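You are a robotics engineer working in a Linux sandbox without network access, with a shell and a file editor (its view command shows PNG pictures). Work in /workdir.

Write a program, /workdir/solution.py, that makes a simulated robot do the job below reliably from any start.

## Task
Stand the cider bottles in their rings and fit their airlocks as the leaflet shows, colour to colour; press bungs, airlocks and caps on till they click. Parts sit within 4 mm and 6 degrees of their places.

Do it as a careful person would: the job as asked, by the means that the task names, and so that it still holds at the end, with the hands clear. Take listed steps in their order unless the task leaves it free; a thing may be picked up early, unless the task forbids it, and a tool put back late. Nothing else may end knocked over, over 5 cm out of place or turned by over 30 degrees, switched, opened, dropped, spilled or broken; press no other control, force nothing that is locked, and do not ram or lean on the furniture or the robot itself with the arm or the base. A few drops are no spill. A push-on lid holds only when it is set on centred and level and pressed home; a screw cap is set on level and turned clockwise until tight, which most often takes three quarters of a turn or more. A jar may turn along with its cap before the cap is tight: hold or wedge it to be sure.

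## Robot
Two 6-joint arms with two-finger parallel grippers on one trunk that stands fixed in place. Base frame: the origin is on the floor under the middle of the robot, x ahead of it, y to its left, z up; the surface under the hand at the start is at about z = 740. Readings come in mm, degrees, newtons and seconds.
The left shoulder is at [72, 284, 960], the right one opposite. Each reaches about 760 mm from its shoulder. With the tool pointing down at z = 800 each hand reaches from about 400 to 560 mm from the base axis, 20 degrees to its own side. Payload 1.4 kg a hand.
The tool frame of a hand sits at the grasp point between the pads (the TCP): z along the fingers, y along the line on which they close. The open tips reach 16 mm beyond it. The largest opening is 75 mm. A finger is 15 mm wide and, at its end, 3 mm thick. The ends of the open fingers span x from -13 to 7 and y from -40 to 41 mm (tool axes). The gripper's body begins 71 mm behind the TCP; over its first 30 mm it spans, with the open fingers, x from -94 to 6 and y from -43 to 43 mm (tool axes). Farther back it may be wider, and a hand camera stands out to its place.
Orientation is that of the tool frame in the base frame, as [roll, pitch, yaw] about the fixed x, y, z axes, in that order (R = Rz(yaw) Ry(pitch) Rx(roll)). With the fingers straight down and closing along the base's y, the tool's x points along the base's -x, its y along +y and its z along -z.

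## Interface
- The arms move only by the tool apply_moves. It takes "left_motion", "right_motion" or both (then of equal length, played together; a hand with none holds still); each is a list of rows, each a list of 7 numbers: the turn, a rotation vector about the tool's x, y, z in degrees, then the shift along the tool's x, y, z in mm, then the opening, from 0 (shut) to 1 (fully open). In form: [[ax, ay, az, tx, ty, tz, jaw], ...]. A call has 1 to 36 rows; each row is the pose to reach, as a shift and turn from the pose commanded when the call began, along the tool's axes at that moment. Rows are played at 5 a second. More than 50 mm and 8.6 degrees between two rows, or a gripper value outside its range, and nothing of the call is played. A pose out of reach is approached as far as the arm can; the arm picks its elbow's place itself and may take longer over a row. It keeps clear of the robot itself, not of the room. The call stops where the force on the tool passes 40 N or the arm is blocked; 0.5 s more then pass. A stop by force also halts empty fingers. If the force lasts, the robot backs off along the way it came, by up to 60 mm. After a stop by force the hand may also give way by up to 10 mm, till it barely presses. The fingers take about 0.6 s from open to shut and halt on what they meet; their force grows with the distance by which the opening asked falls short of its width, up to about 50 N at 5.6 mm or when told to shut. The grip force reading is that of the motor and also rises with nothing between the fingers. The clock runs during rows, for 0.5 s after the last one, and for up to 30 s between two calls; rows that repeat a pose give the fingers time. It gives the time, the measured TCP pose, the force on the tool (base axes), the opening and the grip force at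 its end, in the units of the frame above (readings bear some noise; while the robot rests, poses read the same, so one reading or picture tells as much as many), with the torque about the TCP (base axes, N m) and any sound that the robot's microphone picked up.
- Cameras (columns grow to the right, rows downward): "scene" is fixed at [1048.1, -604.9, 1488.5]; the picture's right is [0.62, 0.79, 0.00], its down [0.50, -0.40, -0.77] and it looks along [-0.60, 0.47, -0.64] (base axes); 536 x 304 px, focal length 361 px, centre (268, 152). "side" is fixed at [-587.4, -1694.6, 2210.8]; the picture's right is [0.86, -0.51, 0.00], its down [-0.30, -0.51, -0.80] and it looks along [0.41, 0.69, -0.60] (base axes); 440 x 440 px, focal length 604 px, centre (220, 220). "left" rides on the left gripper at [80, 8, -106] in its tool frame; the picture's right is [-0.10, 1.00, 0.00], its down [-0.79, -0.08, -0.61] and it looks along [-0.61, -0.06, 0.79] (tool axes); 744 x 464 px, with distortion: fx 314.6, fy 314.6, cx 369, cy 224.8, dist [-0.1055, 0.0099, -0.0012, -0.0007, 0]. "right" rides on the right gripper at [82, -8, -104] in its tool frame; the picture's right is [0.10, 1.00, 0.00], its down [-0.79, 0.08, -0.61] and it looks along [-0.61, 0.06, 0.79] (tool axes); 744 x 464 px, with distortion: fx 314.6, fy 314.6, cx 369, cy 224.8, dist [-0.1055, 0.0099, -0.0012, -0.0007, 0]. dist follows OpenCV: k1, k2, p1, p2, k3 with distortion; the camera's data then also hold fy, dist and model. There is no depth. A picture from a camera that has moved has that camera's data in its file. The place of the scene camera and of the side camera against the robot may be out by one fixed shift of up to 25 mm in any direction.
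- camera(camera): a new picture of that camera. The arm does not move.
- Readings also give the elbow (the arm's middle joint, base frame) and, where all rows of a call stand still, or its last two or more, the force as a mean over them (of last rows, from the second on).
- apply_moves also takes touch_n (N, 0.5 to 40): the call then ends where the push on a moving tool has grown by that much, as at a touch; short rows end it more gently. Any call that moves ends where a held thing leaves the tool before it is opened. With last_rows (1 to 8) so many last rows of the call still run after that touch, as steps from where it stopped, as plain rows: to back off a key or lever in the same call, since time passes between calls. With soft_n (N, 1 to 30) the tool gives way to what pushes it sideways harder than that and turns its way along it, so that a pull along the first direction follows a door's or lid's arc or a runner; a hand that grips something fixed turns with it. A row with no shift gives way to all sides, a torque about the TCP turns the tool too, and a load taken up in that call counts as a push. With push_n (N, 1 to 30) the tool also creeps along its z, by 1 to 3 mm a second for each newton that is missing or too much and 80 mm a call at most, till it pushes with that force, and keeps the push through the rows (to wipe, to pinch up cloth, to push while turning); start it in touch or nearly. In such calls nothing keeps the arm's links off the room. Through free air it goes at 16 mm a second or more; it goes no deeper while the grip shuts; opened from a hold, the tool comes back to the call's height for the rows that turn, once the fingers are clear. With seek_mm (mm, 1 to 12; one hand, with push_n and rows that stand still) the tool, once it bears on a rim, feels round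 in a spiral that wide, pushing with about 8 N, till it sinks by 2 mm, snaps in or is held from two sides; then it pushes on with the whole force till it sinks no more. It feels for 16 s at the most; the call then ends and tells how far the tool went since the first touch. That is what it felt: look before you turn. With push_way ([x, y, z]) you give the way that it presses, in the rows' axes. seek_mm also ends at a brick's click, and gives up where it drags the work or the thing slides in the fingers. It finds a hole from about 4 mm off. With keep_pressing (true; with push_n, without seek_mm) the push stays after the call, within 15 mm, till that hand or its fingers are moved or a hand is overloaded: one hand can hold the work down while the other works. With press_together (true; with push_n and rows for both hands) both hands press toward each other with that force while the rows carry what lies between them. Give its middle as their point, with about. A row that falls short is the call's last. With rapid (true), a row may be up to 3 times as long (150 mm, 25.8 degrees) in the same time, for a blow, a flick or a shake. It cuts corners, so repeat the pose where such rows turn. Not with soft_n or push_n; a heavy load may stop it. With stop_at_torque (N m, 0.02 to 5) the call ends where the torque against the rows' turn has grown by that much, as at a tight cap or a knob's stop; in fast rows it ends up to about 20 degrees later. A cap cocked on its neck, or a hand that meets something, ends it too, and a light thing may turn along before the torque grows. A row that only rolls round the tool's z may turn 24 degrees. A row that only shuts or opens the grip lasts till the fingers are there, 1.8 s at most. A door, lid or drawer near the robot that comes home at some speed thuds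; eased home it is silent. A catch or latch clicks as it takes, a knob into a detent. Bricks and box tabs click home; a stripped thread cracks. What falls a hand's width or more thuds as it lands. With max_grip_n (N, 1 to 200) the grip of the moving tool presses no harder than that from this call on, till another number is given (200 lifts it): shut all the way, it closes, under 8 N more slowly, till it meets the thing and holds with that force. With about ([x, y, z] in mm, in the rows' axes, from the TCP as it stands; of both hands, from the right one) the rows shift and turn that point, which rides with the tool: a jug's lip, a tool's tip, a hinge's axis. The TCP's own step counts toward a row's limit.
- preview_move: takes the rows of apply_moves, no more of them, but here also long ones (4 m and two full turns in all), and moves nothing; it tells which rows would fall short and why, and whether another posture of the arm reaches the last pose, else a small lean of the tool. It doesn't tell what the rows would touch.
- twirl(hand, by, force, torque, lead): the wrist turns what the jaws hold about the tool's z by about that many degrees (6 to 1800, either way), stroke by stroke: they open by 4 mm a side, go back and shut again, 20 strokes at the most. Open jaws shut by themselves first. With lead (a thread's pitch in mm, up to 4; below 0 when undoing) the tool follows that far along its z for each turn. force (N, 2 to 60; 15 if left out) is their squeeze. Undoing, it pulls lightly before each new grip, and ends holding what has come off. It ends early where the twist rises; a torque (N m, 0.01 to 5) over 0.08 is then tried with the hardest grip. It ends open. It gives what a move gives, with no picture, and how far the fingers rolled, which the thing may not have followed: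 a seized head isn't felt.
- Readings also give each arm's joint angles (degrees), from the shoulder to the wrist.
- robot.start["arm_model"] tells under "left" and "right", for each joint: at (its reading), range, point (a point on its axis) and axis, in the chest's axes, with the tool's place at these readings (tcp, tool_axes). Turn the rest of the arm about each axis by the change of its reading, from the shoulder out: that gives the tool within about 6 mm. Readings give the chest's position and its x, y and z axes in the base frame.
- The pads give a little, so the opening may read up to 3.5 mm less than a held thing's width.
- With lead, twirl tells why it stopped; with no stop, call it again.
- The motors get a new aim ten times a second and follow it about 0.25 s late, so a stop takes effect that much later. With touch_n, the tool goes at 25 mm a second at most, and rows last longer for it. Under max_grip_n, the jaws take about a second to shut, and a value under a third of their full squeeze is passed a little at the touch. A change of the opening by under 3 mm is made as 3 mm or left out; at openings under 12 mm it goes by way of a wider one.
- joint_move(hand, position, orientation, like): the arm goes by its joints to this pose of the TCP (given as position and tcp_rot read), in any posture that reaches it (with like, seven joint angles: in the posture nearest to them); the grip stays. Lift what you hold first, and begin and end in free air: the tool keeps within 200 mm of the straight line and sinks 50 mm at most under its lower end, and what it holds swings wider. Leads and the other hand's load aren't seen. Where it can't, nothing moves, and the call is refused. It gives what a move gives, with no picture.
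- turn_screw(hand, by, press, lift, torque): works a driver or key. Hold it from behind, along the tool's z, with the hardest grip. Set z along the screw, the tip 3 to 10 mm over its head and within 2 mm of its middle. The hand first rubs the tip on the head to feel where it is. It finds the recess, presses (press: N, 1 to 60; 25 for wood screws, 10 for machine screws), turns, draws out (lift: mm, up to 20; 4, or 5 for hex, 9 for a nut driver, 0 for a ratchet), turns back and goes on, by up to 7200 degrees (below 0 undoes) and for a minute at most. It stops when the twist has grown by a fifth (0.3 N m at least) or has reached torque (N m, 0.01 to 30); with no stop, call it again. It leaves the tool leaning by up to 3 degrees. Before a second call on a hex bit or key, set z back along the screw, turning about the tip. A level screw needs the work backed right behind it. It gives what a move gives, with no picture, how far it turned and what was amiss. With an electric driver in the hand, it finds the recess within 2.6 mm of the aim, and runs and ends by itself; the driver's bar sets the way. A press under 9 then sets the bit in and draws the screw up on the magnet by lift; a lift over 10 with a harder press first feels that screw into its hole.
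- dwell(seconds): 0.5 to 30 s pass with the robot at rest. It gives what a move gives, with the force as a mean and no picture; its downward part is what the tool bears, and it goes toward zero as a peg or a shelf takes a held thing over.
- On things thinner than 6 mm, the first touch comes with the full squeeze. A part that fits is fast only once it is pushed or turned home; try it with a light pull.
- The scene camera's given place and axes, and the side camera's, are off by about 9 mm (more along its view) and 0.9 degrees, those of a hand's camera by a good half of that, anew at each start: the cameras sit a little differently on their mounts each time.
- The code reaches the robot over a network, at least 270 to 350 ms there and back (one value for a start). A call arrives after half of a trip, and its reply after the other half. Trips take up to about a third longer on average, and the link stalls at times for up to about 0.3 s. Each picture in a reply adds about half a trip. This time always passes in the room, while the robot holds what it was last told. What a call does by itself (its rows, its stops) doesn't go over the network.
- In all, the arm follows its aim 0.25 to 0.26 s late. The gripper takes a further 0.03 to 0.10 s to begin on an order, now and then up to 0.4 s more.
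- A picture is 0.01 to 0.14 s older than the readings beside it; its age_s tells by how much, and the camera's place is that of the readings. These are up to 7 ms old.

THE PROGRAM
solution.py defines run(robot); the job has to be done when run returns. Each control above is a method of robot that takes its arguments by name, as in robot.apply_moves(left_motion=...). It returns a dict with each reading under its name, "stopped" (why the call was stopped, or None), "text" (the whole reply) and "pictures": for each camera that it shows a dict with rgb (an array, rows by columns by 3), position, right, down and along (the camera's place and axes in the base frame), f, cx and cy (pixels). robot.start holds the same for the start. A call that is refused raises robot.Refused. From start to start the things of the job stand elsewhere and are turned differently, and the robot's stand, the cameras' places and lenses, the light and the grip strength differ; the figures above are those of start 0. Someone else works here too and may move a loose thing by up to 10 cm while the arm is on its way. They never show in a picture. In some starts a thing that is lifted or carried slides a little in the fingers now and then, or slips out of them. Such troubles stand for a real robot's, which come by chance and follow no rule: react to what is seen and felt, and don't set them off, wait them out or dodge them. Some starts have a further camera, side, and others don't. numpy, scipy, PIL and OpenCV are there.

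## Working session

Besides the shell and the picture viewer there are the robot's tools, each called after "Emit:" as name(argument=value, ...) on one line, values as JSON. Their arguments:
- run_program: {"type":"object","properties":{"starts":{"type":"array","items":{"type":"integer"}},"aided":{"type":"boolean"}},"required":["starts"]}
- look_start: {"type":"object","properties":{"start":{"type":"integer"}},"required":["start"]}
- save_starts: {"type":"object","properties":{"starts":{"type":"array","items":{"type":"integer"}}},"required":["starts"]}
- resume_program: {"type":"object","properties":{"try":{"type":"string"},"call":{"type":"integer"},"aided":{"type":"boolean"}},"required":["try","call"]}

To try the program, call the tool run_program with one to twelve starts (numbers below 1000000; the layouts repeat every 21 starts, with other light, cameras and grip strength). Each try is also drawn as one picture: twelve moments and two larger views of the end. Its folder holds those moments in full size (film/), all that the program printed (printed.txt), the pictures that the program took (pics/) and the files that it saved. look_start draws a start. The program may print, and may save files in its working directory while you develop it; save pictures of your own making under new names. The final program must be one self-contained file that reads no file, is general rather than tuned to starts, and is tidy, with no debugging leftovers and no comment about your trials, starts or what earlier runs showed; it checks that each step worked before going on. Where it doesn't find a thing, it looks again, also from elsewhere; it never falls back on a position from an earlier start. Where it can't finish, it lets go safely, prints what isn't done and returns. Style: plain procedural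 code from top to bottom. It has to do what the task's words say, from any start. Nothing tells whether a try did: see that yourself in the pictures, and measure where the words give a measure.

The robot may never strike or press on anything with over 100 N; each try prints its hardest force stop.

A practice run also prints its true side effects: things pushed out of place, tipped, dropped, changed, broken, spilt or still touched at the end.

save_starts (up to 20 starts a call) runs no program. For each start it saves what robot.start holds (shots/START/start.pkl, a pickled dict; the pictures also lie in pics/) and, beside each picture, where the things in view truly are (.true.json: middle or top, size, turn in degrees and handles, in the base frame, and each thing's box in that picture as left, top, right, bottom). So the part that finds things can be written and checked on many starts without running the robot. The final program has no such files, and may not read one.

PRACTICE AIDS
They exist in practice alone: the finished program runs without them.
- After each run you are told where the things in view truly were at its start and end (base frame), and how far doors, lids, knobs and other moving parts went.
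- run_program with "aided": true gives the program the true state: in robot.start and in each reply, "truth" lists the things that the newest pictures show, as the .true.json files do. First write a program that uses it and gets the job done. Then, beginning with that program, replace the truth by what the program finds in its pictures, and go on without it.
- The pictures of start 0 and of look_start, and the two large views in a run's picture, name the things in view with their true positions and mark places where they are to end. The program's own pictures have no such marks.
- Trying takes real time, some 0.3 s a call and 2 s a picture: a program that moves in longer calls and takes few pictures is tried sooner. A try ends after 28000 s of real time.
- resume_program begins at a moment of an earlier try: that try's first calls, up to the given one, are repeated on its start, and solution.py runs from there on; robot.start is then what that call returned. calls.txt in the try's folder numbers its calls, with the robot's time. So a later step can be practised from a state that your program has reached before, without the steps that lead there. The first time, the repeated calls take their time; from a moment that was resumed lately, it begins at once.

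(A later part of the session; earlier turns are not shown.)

View /workdir/view/a.png

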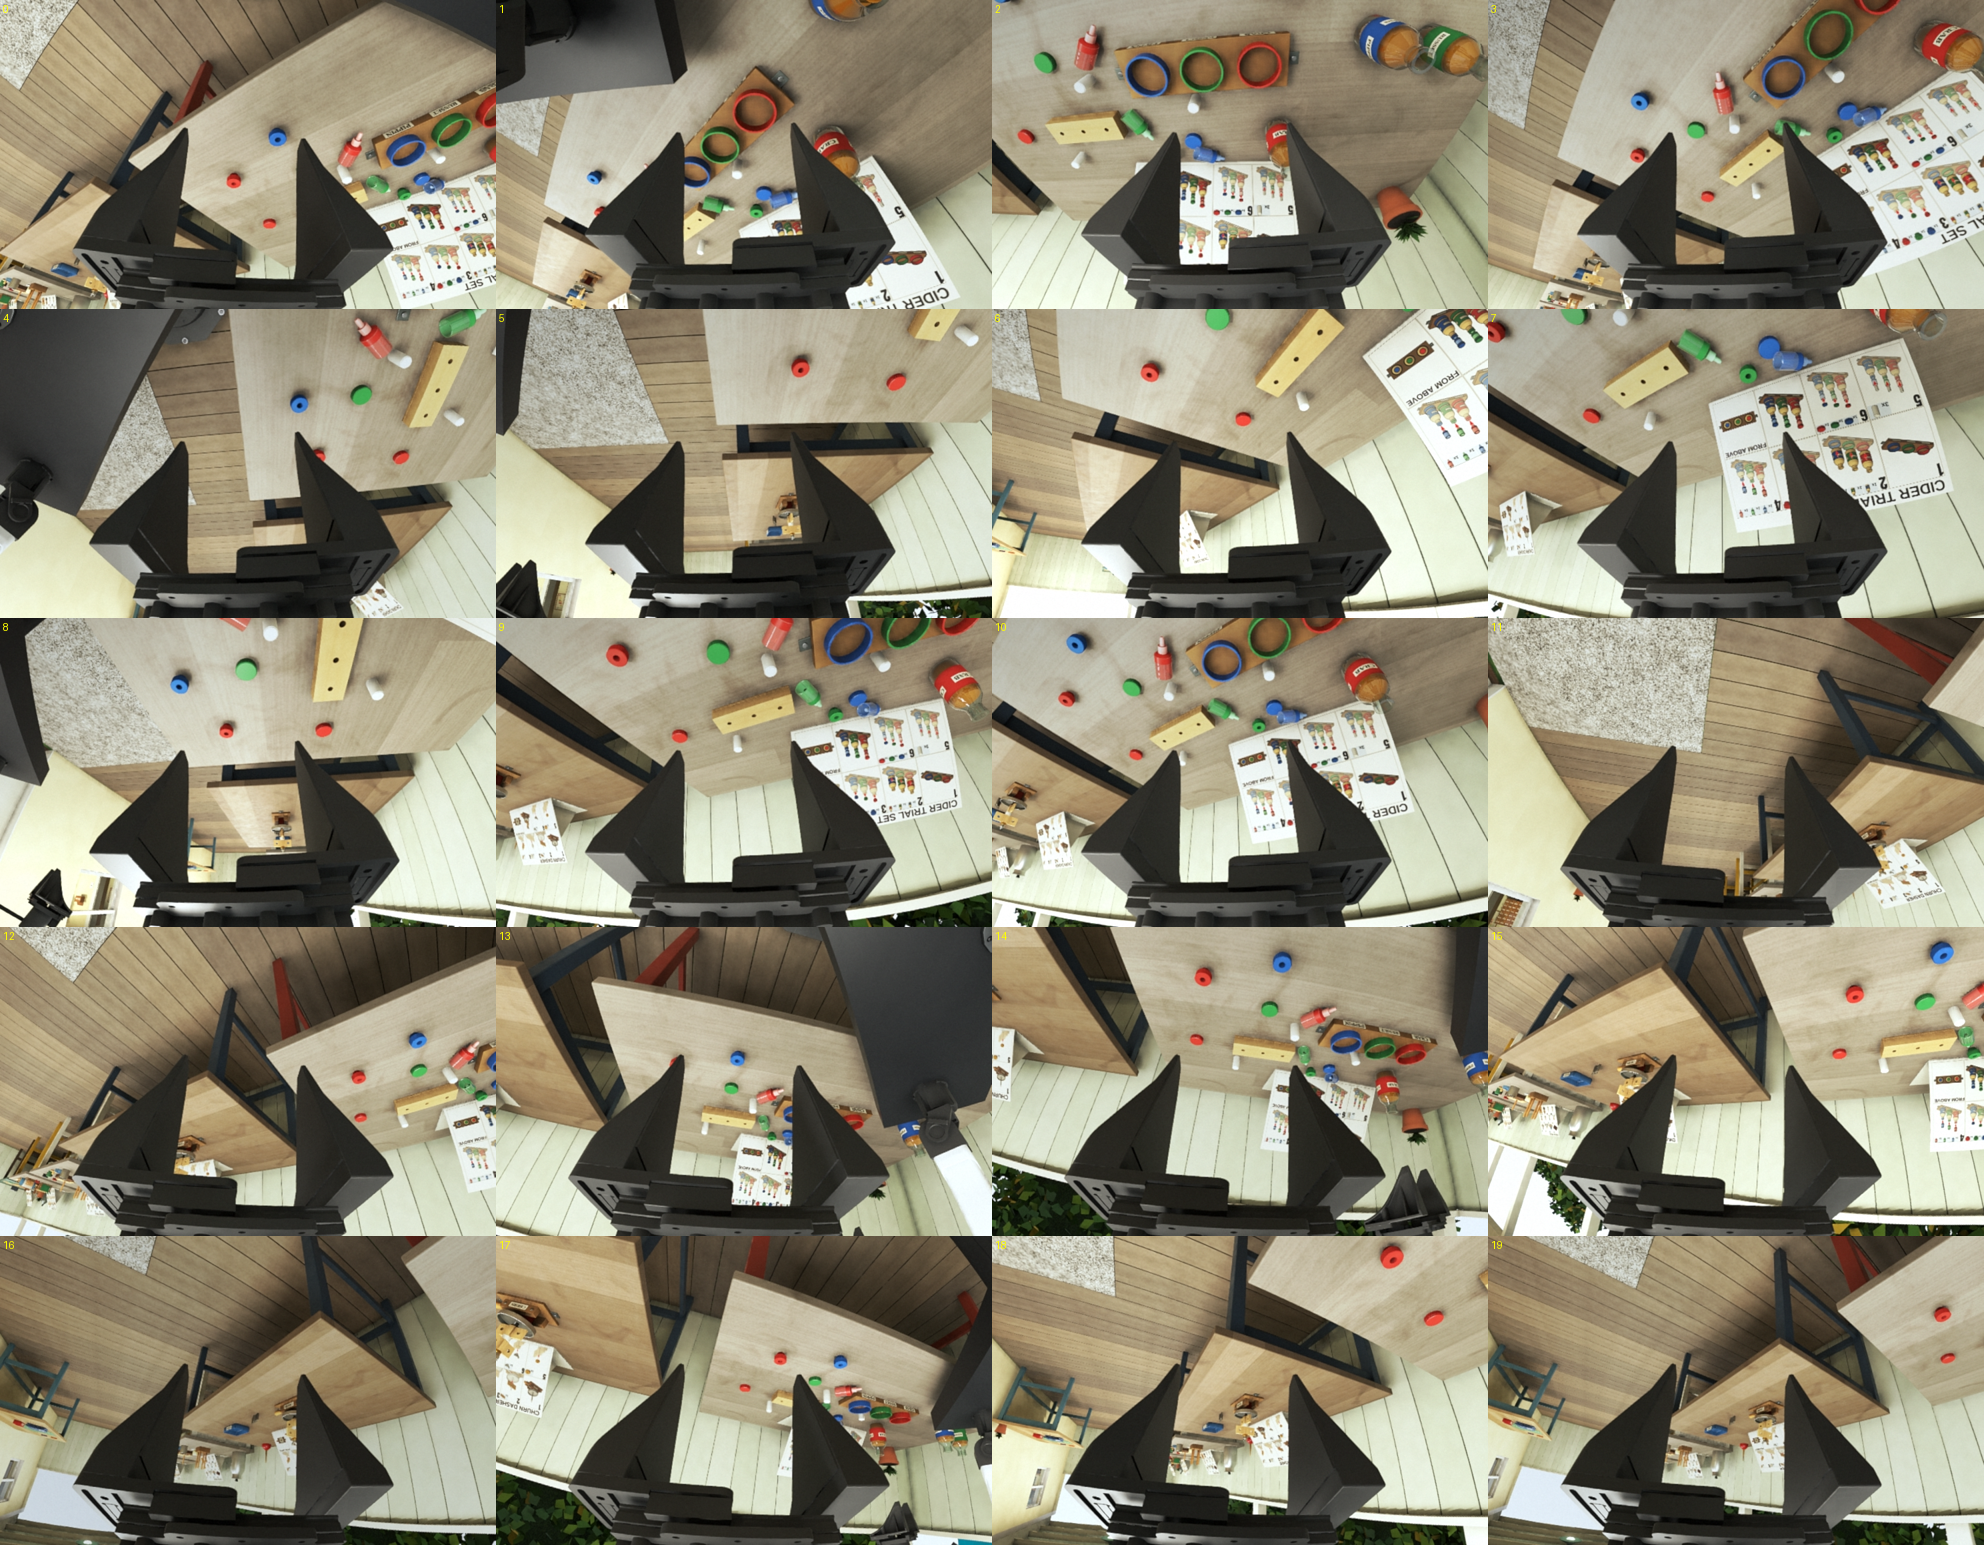

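Emit:
run_program(starts=[105,106,107,108,110,111,112,113,114,115], aided=true)

```text
start 105: the program ran to its end; ended at 66 s after 40 calls; force stops 0; side effects: none; picture: runs/018_start105/film.png
truly, at the start (base frame, mm): red trial bottle middle [316.0, 210.0, 812.0], turned -42.0 degrees; airlock float middle [316.0, -224.0, 762.0], turned 169.0 degrees; green trial bottle middle [641.0, -34.0, 812.0], turned 47.0 degrees; airlock float middle [488.0, -501.0, 762.0], turned 174.0 degrees; blue trial bottle middle [628.0, 107.0, 812.0], turned 46.0 degrees; airlock float middle [739.0, -301.0, 762.0], turned -62.0 degrees; red bung middle [262.0, -297.0, 753.0], turned -41.0 degrees; red airlock middle [524.0, -539.0, 757.0], turned 75.0 degrees; red airlock cap middle [336.0, -394.0, 747.0], turned -163.0 degrees; green bung middle [321.0, -492.0, 753.0], turned -78.0 degrees; green airlock middle [522.0, -249.0, 757.0], turned -110.0 degrees; green airlock cap middle [495.0, -595.0, 747.0], turned 54.0 degrees; blue bung middle [532.0, -426.0, 753.0], turned -126.0 degrees; blue airlock middle [599.0, -146.0, 757.0], turned -10.0 degrees; blue airlock cap middle [463.0, -331.0, 747.0], turned 29.0 degrees; airlock rack middle [610.0, -350.0, 755.0], turned -90.0 degrees
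truly, at the end (base frame, mm): red trial bottle middle [316.0, 210.0, 812.0], turned -42.0 degrees; airlock float middle [316.0, -224.0, 762.0], turned 169.0 degrees; green trial bottle middle [641.0, -34.0, 812.0], turned 47.0 degrees; airlock float middle [488.0, -501.0, 762.0], turned 174.0 degrees; blue trial bottle middle [628.0, 107.0, 812.0], turned 46.0 degrees; airlock float middle [739.0, -301.0, 762.0], turned -62.0 degrees; red bung middle [262.0, -297.0, 753.0], turned -41.0 degrees; red airlock middle [524.0, -539.0, 757.0], turned 75.0 degrees; red airlock cap middle [336.0, -394.0, 747.0], turned -163.0 degrees; green bung middle [321.0, -492.0, 753.0], turned -78.0 degrees; green airlock middle [522.0, -249.0, 757.0], turned -110.0 degrees; green airlock cap middle [495.0, -595.0, 747.0], turned 54.0 degrees; blue bung middle [532.0, -426.0, 753.0], turned -126.0 degrees; blue airlock middle [599.0, -146.0, 757.0], turned -10.0 degrees; blue airlock cap middle [463.0, -331.0, 747.0], turned 29.0 degrees

start 106: the program ran to its end; ended at 65 s after 40 calls; force stops 0; side effects: none; picture: runs/018_start106/film.png
truly, at the start (base frame, mm): red trial bottle middle [383.0, 270.0, 812.0], turned 114.0 degrees; airlock float middle [385.0, 109.0, 762.0], turned 156.0 degrees; green trial bottle middle [633.0, 67.0, 812.0], turned -15.0 degrees; airlock float middle [437.0, -283.0, 762.0], turned 41.0 degrees; blue trial bottle middle [666.0, 365.0, 812.0], turned 40.0 degrees; airlock float middle [503.0, -267.0, 762.0], turned 58.0 degrees; red bung middle [576.0, -28.0, 753.0], turned -114.0 degrees; red airlock middle [452.0, -200.0, 757.0], turned -46.0 degrees; red airlock cap middle [372.0, -11.0, 747.0], turned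 -5.0 degrees; green bung middle [728.0, -132.0, 753.0], turned -27.0 degrees; green airlock middle [400.0, -365.0, 757.0], turned 130.0 degrees; green airlock cap middle [285.0, -328.0, 747.0], turned 9.0 degrees; blue bung middle [694.0, -278.0, 753.0], turned -174.0 degrees; blue airlock middle [339.0, -335.0, 757.0], turned -46.0 degrees; blue airlock cap middle [672.0, -54.0, 747.0], turned 130.0 degrees
truly, at the end (base frame, mm): red trial bottle middle [383.0, 270.0, 812.0], turned 114.0 degrees; airlock float middle [385.0, 109.0, 762.0], turned 156.0 degrees; green trial bottle middle [633.0, 67.0, 812.0], turned -15.0 degrees; airlock float middle [437.0, -283.0, 762.0], turned 41.0 degrees; blue trial bottle middle [666.0, 365.0, 812.0], turned 40.0 degrees; airlock float middle [503.0, -267.0, 762.0], turned 58.0 degrees; red bung middle [576.0, -28.0, 753.0], turned -114.0 degrees; red airlock middle [452.0, -200.0, 757.0], turned -46.0 degrees; red airlock cap middle [372.0, -11.0, 747.0], turned -5.0 degrees; green bung middle [728.0, -132.0, 753.0], turned -27.0 degrees; green airlock middle [400.0, -365.0, 757.0], turned 130.0 degrees; green airlock cap middle [285.0, -328.0, 747.0], turned 9.0 degrees; blue bung middle [694.0, -278.0, 753.0], turned -174.0 degrees; blue airlock middle [339.0, -335.0, 757.0], turned -46.0 degrees; blue airlock cap middle [672.0, -54.0, 747.0], turned 130.0 degrees

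start 107: the program ran to its end; ended at 65 s after 40 calls; force stops 0; side effects: none; picture: runs/018_start107/film.png
truly, at the start (base frame, mm): red trial bottle middle [652.0, 566.0, 812.0], turned 3.0 degrees; airlock float middle [710.0, 194.0, 762.0], turned 17.0 degrees; green trial bottle middle [315.0, 297.0, 812.0], turned -94.0 degrees; airlock float middle [415.0, 122.0, 762.0], turned -8.0 degrees; blue trial bottle middle [375.0, 572.0, 812.0], turned -60.0 degrees; airlock float middle [585.0, 269.0, 762.0], turned -3.0 degrees; red bung middle [609.0, -137.0, 753.0], turned -59.0 degrees; red airlock middle [635.0, 155.0, 757.0], turned -158.0 degrees; red airlock cap middle [327.0, 11.0, 747.0], turned 59.0 degrees; green bung middle [443.0, -168.0, 753.0], turned -64.0 degrees; green airlock middle [638.0, -220.0, 757.0], turned -63.0 degrees; green airlock cap middle [320.0, 140.0, 747.0], turned -121.0 degrees; blue bung middle [489.0, -104.0, 753.0], turned 65.0 degrees; blue airlock middle [409.0, 203.0, 757.0], turned -126.0 degrees; blue airlock cap middle [645.0, 331.0, 747.0], turned 136.0 degrees
truly, at the end (base frame, mm): red trial bottle middle [652.0, 566.0, 812.0], turned 3.0 degrees; airlock float middle [710.0, 194.0, 762.0], turned 17.0 degrees; green trial bottle middle [315.0, 297.0, 812.0], turned -94.0 degrees; airlock float middle [415.0, 122.0, 762.0], turned -8.0 degrees; blue trial bottle middle [375.0, 572.0, 812.0], turned -60.0 degrees; airlock float middle [585.0, 269.0, 762.0], turned -3.0 degrees; red bung middle [609.0, -137.0, 753.0], turned -59.0 degrees; red airlock middle [635.0, 155.0, 757.0], turned -158.0 degrees; red airlock cap middle [327.0, 11.0, 747.0], turned 59.0 degrees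; green bung middle [443.0, -168.0, 753.0], turned -64.0 degrees; green airlock middle [638.0, -220.0, 757.0], turned -63.0 degrees; green airlock cap middle [320.0, 140.0, 747.0], turned -121.0 degrees; blue bung middle [489.0, -104.0, 753.0], turned 65.0 degrees; blue airlock middle [409.0, 203.0, 757.0], turned -126.0 degrees; blue airlock cap middle [645.0, 331.0, 747.0], turned 136.0 degrees

start 108: the program ran to its end; ended at 64 s after 40 calls; force stops 0; side effects: none; picture: runs/018_start108/film.png
truly, at the start (base frame, mm): red trial bottle middle [318.0, 293.0, 812.0], turned 141.0 degrees; airlock float middle [376.0, -337.0, 762.0], turned -30.0 degrees; green trial bottle middle [598.0, 430.0, 812.0], turned -20.0 degrees; airlock float middle [379.0, 189.0, 762.0], turned -4.0 degrees; blue trial bottle middle [440.0, 383.0, 812.0], turned 132.0 degrees; airlock float middle [368.0, -383.0, 762.0], turned 164.0 degrees; red bung middle [713.0, -319.0, 753.0], turned -15.0 degrees; red airlock middle [475.0, -441.0, 757.0], turned -128.0 degrees; red airlock cap middle [547.0, -342.0, 747.0], turned -136.0 degrees; green bung middle [625.0, -393.0, 753.0], turned 76.0 degrees; green airlock middle [637.0, 56.0, 757.0], turned 70.0 degrees; green airlock cap middle [314.0, -169.0, 747.0], turned -105.0 degrees; blue bung middle [369.0, -33.0, 753.0], turned -147.0 degrees; blue airlock middle [707.0, -170.0, 757.0], turned -88.0 degrees; blue airlock cap middle [666.0, -63.0, 747.0], turned -104.0 degrees; airlock rack middle [610.0, -200.0, 755.0], turned -90.0 degrees
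truly, at the end (base frame, mm): red trial bottle middle [318.0, 293.0, 812.0], turned 141.0 degrees; airlock float middle [376.0, -337.0, 762.0], turned -30.0 degrees; green trial bottle middle [598.0, 430.0, 812.0], turned -20.0 degrees; airlock float middle [379.0, 189.0, 762.0], turned -4.0 degrees; blue trial bottle middle [440.0, 383.0, 812.0], turned 132.0 degrees; airlock float middle [368.0, -383.0, 762.0], turned 164.0 degrees; red bung middle [713.0, -319.0, 753.0], turned -15.0 degrees; red airlock middle [475.0, -441.0, 757.0], turned -128.0 degrees; red airlock cap middle [547.0, -342.0, 747.0], turned -136.0 degrees; green bung middle [625.0, -393.0, 753.0], turned 76.0 degrees; green airlock middle [637.0, 56.0, 757.0], turned 70.0 degrees; green airlock cap middle [314.0, -169.0, 747.0], turned -105.0 degrees; blue bung middle [369.0, -33.0, 753.0], turned -147.0 degrees; blue airlock middle [707.0, -170.0, 757.0], turned -88.0 degrees; blue airlock cap middle [666.0, -63.0, 747.0], turned -104.0 degrees

start 110: the program ran to its end; ended at 65 s after 40 calls; force stops 0; side effects: none; picture: runs/018_start110/film.png
truly, at the start (base frame, mm): red trial bottle middle [421.0, 658.0, 812.0], turned 15.0 degrees; airlock float middle [536.0, 342.0, 762.0], turned -152.0 degrees; green trial bottle middle [555.0, 433.0, 812.0], turned -175.0 degrees; airlock float middle [721.0, -133.0, 762.0], turned -161.0 degrees; blue trial bottle middle [439.0, 491.0, 812.0], turned 1.0 degrees; airlock float middle [300.0, 118.0, 762.0], turned 156.0 degrees; red bung middle [735.0, -84.0, 753.0], turned -80.0 degrees; red airlock middle [620.0, -95.0, 757.0], turned 9.0 degrees; red airlock cap middle [559.0, -305.0, 747.0], turned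 -27.0 degrees; green bung middle [500.0, -180.0, 753.0], turned 57.0 degrees; green airlock middle [531.0, 110.0, 757.0], turned -131.0 degrees; green airlock cap middle [413.0, -134.0, 747.0], turned 85.0 degrees; blue bung middle [324.0, -59.0, 753.0], turned -131.0 degrees; blue airlock middle [639.0, 232.0, 757.0], turned 22.0 degrees; blue airlock cap middle [271.0, -152.0, 747.0], turned 92.0 degrees
truly, at the end (base frame, mm): red trial bottle middle [421.0, 658.0, 812.0], turned 15.0 degrees; airlock float middle [536.0, 342.0, 762.0], turned -152.0 degrees; green trial bottle middle [555.0, 433.0, 812.0], turned -175.0 degrees; airlock float middle [721.0, -133.0, 762.0], turned -161.0 degrees; blue trial bottle middle [439.0, 491.0, 812.0], turned 1.0 degrees; airlock float middle [300.0, 118.0, 762.0], turned 156.0 degrees; red bung middle [735.0, -84.0, 753.0], turned -80.0 degrees; red airlock middle [620.0, -95.0, 757.0], turned 9.0 degrees; red airlock cap middle [559.0, -305.0, 747.0], turned -27.0 degrees; green bung middle [500.0, -180.0, 753.0], turned 57.0 degrees; green airlock middle [531.0, 110.0, 757.0], turned -131.0 degrees; green airlock cap middle [413.0, -134.0, 747.0], turned 85.0 degrees; blue bung middle [324.0, -59.0, 753.0], turned -131.0 degrees; blue airlock middle [639.0, 232.0, 757.0], turned 22.0 degrees; blue airlock cap middle [271.0, -152.0, 747.0], turned 92.0 degrees

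start 111: the program ran to its end; ended at 62 s after 40 calls; force stops 0; side effects: none; picture: runs/018_start111/film.png
truly, at the start (base frame, mm): red trial bottle middle [300.0, 390.0, 812.0], turned -46.0 degrees; airlock float middle [599.0, 64.0, 762.0], turned -158.0 degrees; green trial bottle middle [401.0, 257.0, 812.0], turned 152.0 degrees; airlock float middle [691.0, -13.0, 762.0], turned 84.0 degrees; blue trial bottle middle [698.0, 323.0, 812.0], turned 107.0 degrees; airlock float middle [610.0, -109.0, 762.0], turned 139.0 degrees; red bung middle [452.0, -256.0, 753.0], turned -89.0 degrees; red airlock middle [652.0, -178.0, 757.0], turned -95.0 degrees; red airlock cap middle [518.0, -227.0, 747.0], turned -147.0 degrees; green bung middle [556.0, -467.0, 753.0], turned -137.0 degrees; green airlock middle [502.0, -369.0, 757.0], turned 85.0 degrees; green airlock cap middle [460.0, -497.0, 747.0], turned 53.0 degrees; blue bung middle [442.0, -347.0, 753.0], turned -4.0 degrees; blue airlock middle [689.0, -285.0, 757.0], turned -83.0 degrees; blue airlock cap middle [299.0, -242.0, 747.0], turned 108.0 degrees; airlock rack middle [598.0, -297.0, 755.0], turned -90.0 degrees
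truly, at the end (base frame, mm): red trial bottle middle [300.0, 390.0, 812.0], turned -46.0 degrees; airlock float middle [599.0, 64.0, 762.0], turned -158.0 degrees; green trial bottle middle [401.0, 257.0, 812.0], turned 152.0 degrees; airlock float middle [691.0, -13.0, 762.0], turned 84.0 degrees; blue trial bottle middle [698.0, 323.0, 812.0], turned 107.0 degrees; airlock float middle [610.0, -109.0, 762.0], turned 139.0 degrees; red bung middle [452.0, -256.0, 753.0], turned -89.0 degrees; red airlock middle [652.0, -178.0, 757.0], turned -95.0 degrees; red airlock cap middle [518.0, -227.0, 747.0], turned -147.0 degrees; green bung middle [556.0, -467.0, 753.0], turned -137.0 degrees; green airlock middle [502.0, -369.0, 757.0], turned 85.0 degrees; green airlock cap middle [460.0, -497.0, 747.0], turned 53.0 degrees; blue bung middle [442.0, -347.0, 753.0], turned -4.0 degrees; blue airlock middle [689.0, -285.0, 757.0], turned -83.0 degrees; blue airlock cap middle [299.0, -242.0, 747.0], turned 108.0 degrees

start 112: the program ran to its end; ended at 62 s after 40 calls; force stops 0; side effects: none; picture: runs/018_start112/film.png
truly, at the start (base frame, mm): red trial bottle middle [254.0, 376.0, 812.0], turned 31.0 degrees; airlock float middle [604.0, -92.0, 762.0], turned -86.0 degrees; green trial bottle middle [430.0, 594.0, 812.0], turned -20.0 degrees; airlock float middle [556.0, 168.0, 762.0], turned 19.0 degrees; blue trial bottle middle [586.0, 613.0, 812.0], turned -75.0 degrees; airlock float middle [474.0, 174.0, 762.0], turned 59.0 degrees; red bung middle [401.0, -42.0, 753.0], turned 84.0 degrees; red airlock middle [432.0, 13.0, 757.0], turned -82.0 degrees; red airlock cap middle [628.0, -162.0, 747.0], turned 27.0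 degrees; green bung middle [543.0, -220.0, 753.0], turned 33.0 degrees; green airlock middle [612.0, -4.0, 757.0], turned -33.0 degrees; green airlock cap middle [341.0, 30.0, 747.0], turned -33.0 degrees; blue bung middle [688.0, -75.0, 753.0], turned 176.0 degrees; blue airlock middle [642.0, 153.0, 757.0], turned 104.0 degrees; blue airlock cap middle [580.0, 283.0, 747.0], turned 23.0 degrees; airlock rack middle [547.0, 46.0, 755.0], turned -86.0 degrees
truly, at the end (base frame, mm): red trial bottle middle [254.0, 376.0, 812.0], turned 31.0 degrees; airlock float middle [604.0, -92.0, 762.0], turned -86.0 degrees; green trial bottle middle [430.0, 594.0, 812.0], turned -20.0 degrees; airlock float middle [556.0, 168.0, 762.0], turned 19.0 degrees; blue trial bottle middle [586.0, 613.0, 812.0], turned -75.0 degrees; airlock float middle [474.0, 174.0, 762.0], turned 59.0 degrees; red bung middle [401.0, -42.0, 753.0], turned 84.0 degrees; red airlock middle [432.0, 13.0, 757.0], turned -82.0 degrees; red airlock cap middle [628.0, -162.0, 747.0], turned 27.0 degrees; green bung middle [543.0, -220.0, 753.0], turned 33.0 degrees; green airlock middle [612.0, -4.0, 757.0], turned -33.0 degrees; green airlock cap middle [341.0, 30.0, 747.0], turned -33.0 degrees; blue bung middle [688.0, -75.0, 753.0], turned 176.0 degrees; blue airlock middle [642.0, 153.0, 757.0], turned 104.0 degrees; blue airlock cap middle [580.0, 283.0, 747.0], turned 23.0 degrees

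start 113: the program ran to its end; ended at 66 s after 40 calls; force stops 0; side effects: none; picture: runs/018_start113/film.png
truly, at the start (base frame, mm): red trial bottle middle [348.0, 626.0, 812.0], turned 42.0 degrees; airlock float middle [365.0, -272.0, 762.0], turned -139.0 degrees; green trial bottle middle [353.0, 196.0, 812.0], turned 69.0 degrees; airlock float middle [689.0, 47.0, 762.0], turned -157.0 degrees; blue trial bottle middle [405.0, 333.0, 812.0], turned -5.0 degrees; airlock float middle [488.0, -81.0, 762.0], turned 90.0 degrees; red bung middle [570.0, -301.0, 753.0], turned 9.0 degrees; red airlock middle [659.0, 167.0, 757.0], turned 130.0 degrees; red airlock cap middle [385.0, -124.0, 747.0], turned -171.0 degrees; green bung middle [670.0, -42.0, 753.0], turned 92.0 degrees; green airlock middle [685.0, -281.0, 757.0], turned -129.0 degrees; green airlock cap middle [413.0, -38.0, 747.0], turned 127.0 degrees; blue bung middle [703.0, -166.0, 753.0], turned -35.0 degrees; blue airlock middle [504.0, -159.0, 757.0], turned -33.0 degrees; blue airlock cap middle [637.0, -328.0, 747.0], turned 175.0 degrees; airlock rack middle [580.0, -92.0, 755.0], turned -104.0 degrees
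truly, at the end (base frame, mm): red trial bottle middle [348.0, 626.0, 812.0], turned 42.0 degrees; airlock float middle [365.0, -272.0, 762.0], turned -139.0 degrees; green trial bottle middle [353.0, 196.0, 812.0], turned 69.0 degrees; airlock float middle [689.0, 47.0, 762.0], turned -157.0 degrees; blue trial bottle middle [405.0, 333.0, 812.0], turned -5.0 degrees; airlock float middle [488.0, -81.0, 762.0], turned 90.0 degrees; red bung middle [570.0, -301.0, 753.0], turned 9.0 degrees; red airlock middle [659.0, 167.0, 757.0], turned 130.0 degrees; red airlock cap middle [385.0, -124.0, 747.0], turned -171.0 degrees; green bung middle [670.0, -42.0, 753.0], turned 92.0 degrees; green airlock middle [685.0, -281.0, 757.0], turned -129.0 degrees; green airlock cap middle [413.0, -38.0, 747.0], turned 127.0 degrees; blue bung middle [703.0, -166.0, 753.0], turned -35.0 degrees; blue airlock middle [504.0, -159.0, 757.0], turned -33.0 degrees; blue airlock cap middle [637.0, -328.0, 747.0], turned 175.0 degrees

start 114: the program ran to its end; ended at 63 s after 40 calls; force stops 0; side effects: none; picture: runs/018_start114/film.png
truly, at the start (base frame, mm): red trial bottle middle [308.0, 357.0, 812.0], turned 43.0 degrees; airlock float middle [593.0, 228.0, 762.0], turned -39.0 degrees; green trial bottle middle [421.0, 272.0, 812.0], turned -125.0 degrees; airlock float middle [595.0, -16.0, 762.0], turned 85.0 degrees; blue trial bottle middle [365.0, 156.0, 812.0], turned -176.0 degrees; airlock float middle [710.0, -34.0, 762.0], turned 113.0 degrees; red bung middle [542.0, -431.0, 753.0], turned -129.0 degrees; red airlock middle [469.0, -431.0, 757.0], turned -168.0 degrees; red airlock cap middle [434.0, -288.0, 747.0], turned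 81.0 degrees; green bung middle [683.0, -269.0, 753.0], turned -126.0 degrees; green airlock middle [552.0, -303.0, 757.0], turned 151.0 degrees; green airlock cap middle [359.0, 38.0, 747.0], turned -154.0 degrees; blue bung middle [678.0, 39.0, 753.0], turned 162.0 degrees; blue airlock middle [426.0, -196.0, 757.0], turned -142.0 degrees; blue airlock cap middle [282.0, -67.0, 747.0], turned -26.0 degrees
truly, at the end (base frame, mm): red trial bottle middle [308.0, 357.0, 812.0], turned 43.0 degrees; airlock float middle [593.0, 228.0, 762.0], turned -39.0 degrees; green trial bottle middle [421.0, 272.0, 812.0], turned -125.0 degrees; airlock float middle [595.0, -16.0, 762.0], turned 85.0 degrees; blue trial bottle middle [365.0, 156.0, 812.0], turned -176.0 degrees; airlock float middle [710.0, -34.0, 762.0], turned 113.0 degrees; red bung middle [542.0, -431.0, 753.0], turned -129.0 degrees; red airlock middle [469.0, -431.0, 757.0], turned -168.0 degrees; red airlock cap middle [434.0, -288.0, 747.0], turned 81.0 degrees; green bung middle [683.0, -269.0, 753.0], turned -126.0 degrees; green airlock middle [552.0, -303.0, 757.0], turned 151.0 degrees; green airlock cap middle [359.0, 38.0, 747.0], turned -154.0 degrees; blue bung middle [678.0, 39.0, 753.0], turned 162.0 degrees; blue airlock middle [426.0, -196.0, 757.0], turned -142.0 degrees; blue airlock cap middle [282.0, -67.0, 747.0], turned -26.0 degrees

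start 115: the program ran to its end; ended at 66 s after 40 calls; force stops 0; side effects: none; picture: runs/018_start115/film.png
truly, at the start (base frame, mm): red trial bottle middle [333.0, 676.0, 812.0], turned -108.0 degrees; airlock float middle [332.0, 320.0, 762.0], turned 8.0 degrees; green trial bottle middle [521.0, 682.0, 812.0], turned 90.0 degrees; airlock float middle [273.0, 175.0, 762.0], turned -177.0 degrees; blue trial bottle middle [623.0, 442.0, 812.0], turned 102.0 degrees; airlock float middle [583.0, 215.0, 762.0], turned -74.0 degrees; red bung middle [652.0, -16.0, 753.0], turned 48.0 degrees; red airlock middle [629.0, 103.0, 757.0], turned -27.0 degrees; red airlock cap middle [356.0, 122.0, 747.0], turned 38.0 degrees; green bung middle [629.0, 162.0, 753.0], turned -30.0 degrees; green airlock middle [557.0, 361.0, 757.0], turned -39.0 degrees; green airlock cap middle [249.0, -48.0, 747.0], turned 126.0 degrees; blue bung middle [366.0, -181.0, 753.0], turned -82.0 degrees; blue airlock middle [526.0, 173.0, 757.0], turned -76.0 degrees; blue airlock cap middle [474.0, -177.0, 747.0], turned 94.0 degrees; airlock rack middle [560.0, 50.0, 755.0], turned -90.0 degrees
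truly, at the end (base frame, mm): red trial bottle middle [333.0, 676.0, 812.0], turned -108.0 degrees; airlock float middle [332.0, 320.0, 762.0], turned 8.0 degrees; green trial bottle middle [521.0, 682.0, 812.0], turned 90.0 degrees; airlock float middle [273.0, 175.0, 762.0], turned -177.0 degrees; blue trial bottle middle [623.0, 442.0, 812.0], turned 102.0 degrees; airlock float middle [583.0, 215.0, 762.0], turned -74.0 degrees; red bung middle [652.0, -16.0, 753.0], turned 48.0 degrees; red airlock middle [629.0, 103.0, 757.0], turned -27.0 degrees; red airlock cap middle [356.0, 122.0, 747.0], turned 38.0 degrees; green bung middle [629.0, 162.0, 753.0], turned -30.0 degrees; green airlock middle [557.0, 361.0, 757.0], turned -39.0 degrees; green airlock cap middle [249.0, -48.0, 747.0], turned 126.0 degrees; blue bung middle [366.0, -181.0, 753.0], turned -82.0 degrees; blue airlock middle [526.0, 173.0, 757.0], turned -76.0 degrees; blue airlock cap middle [474.0, -177.0, 747.0], turned 94.0 degrees
```

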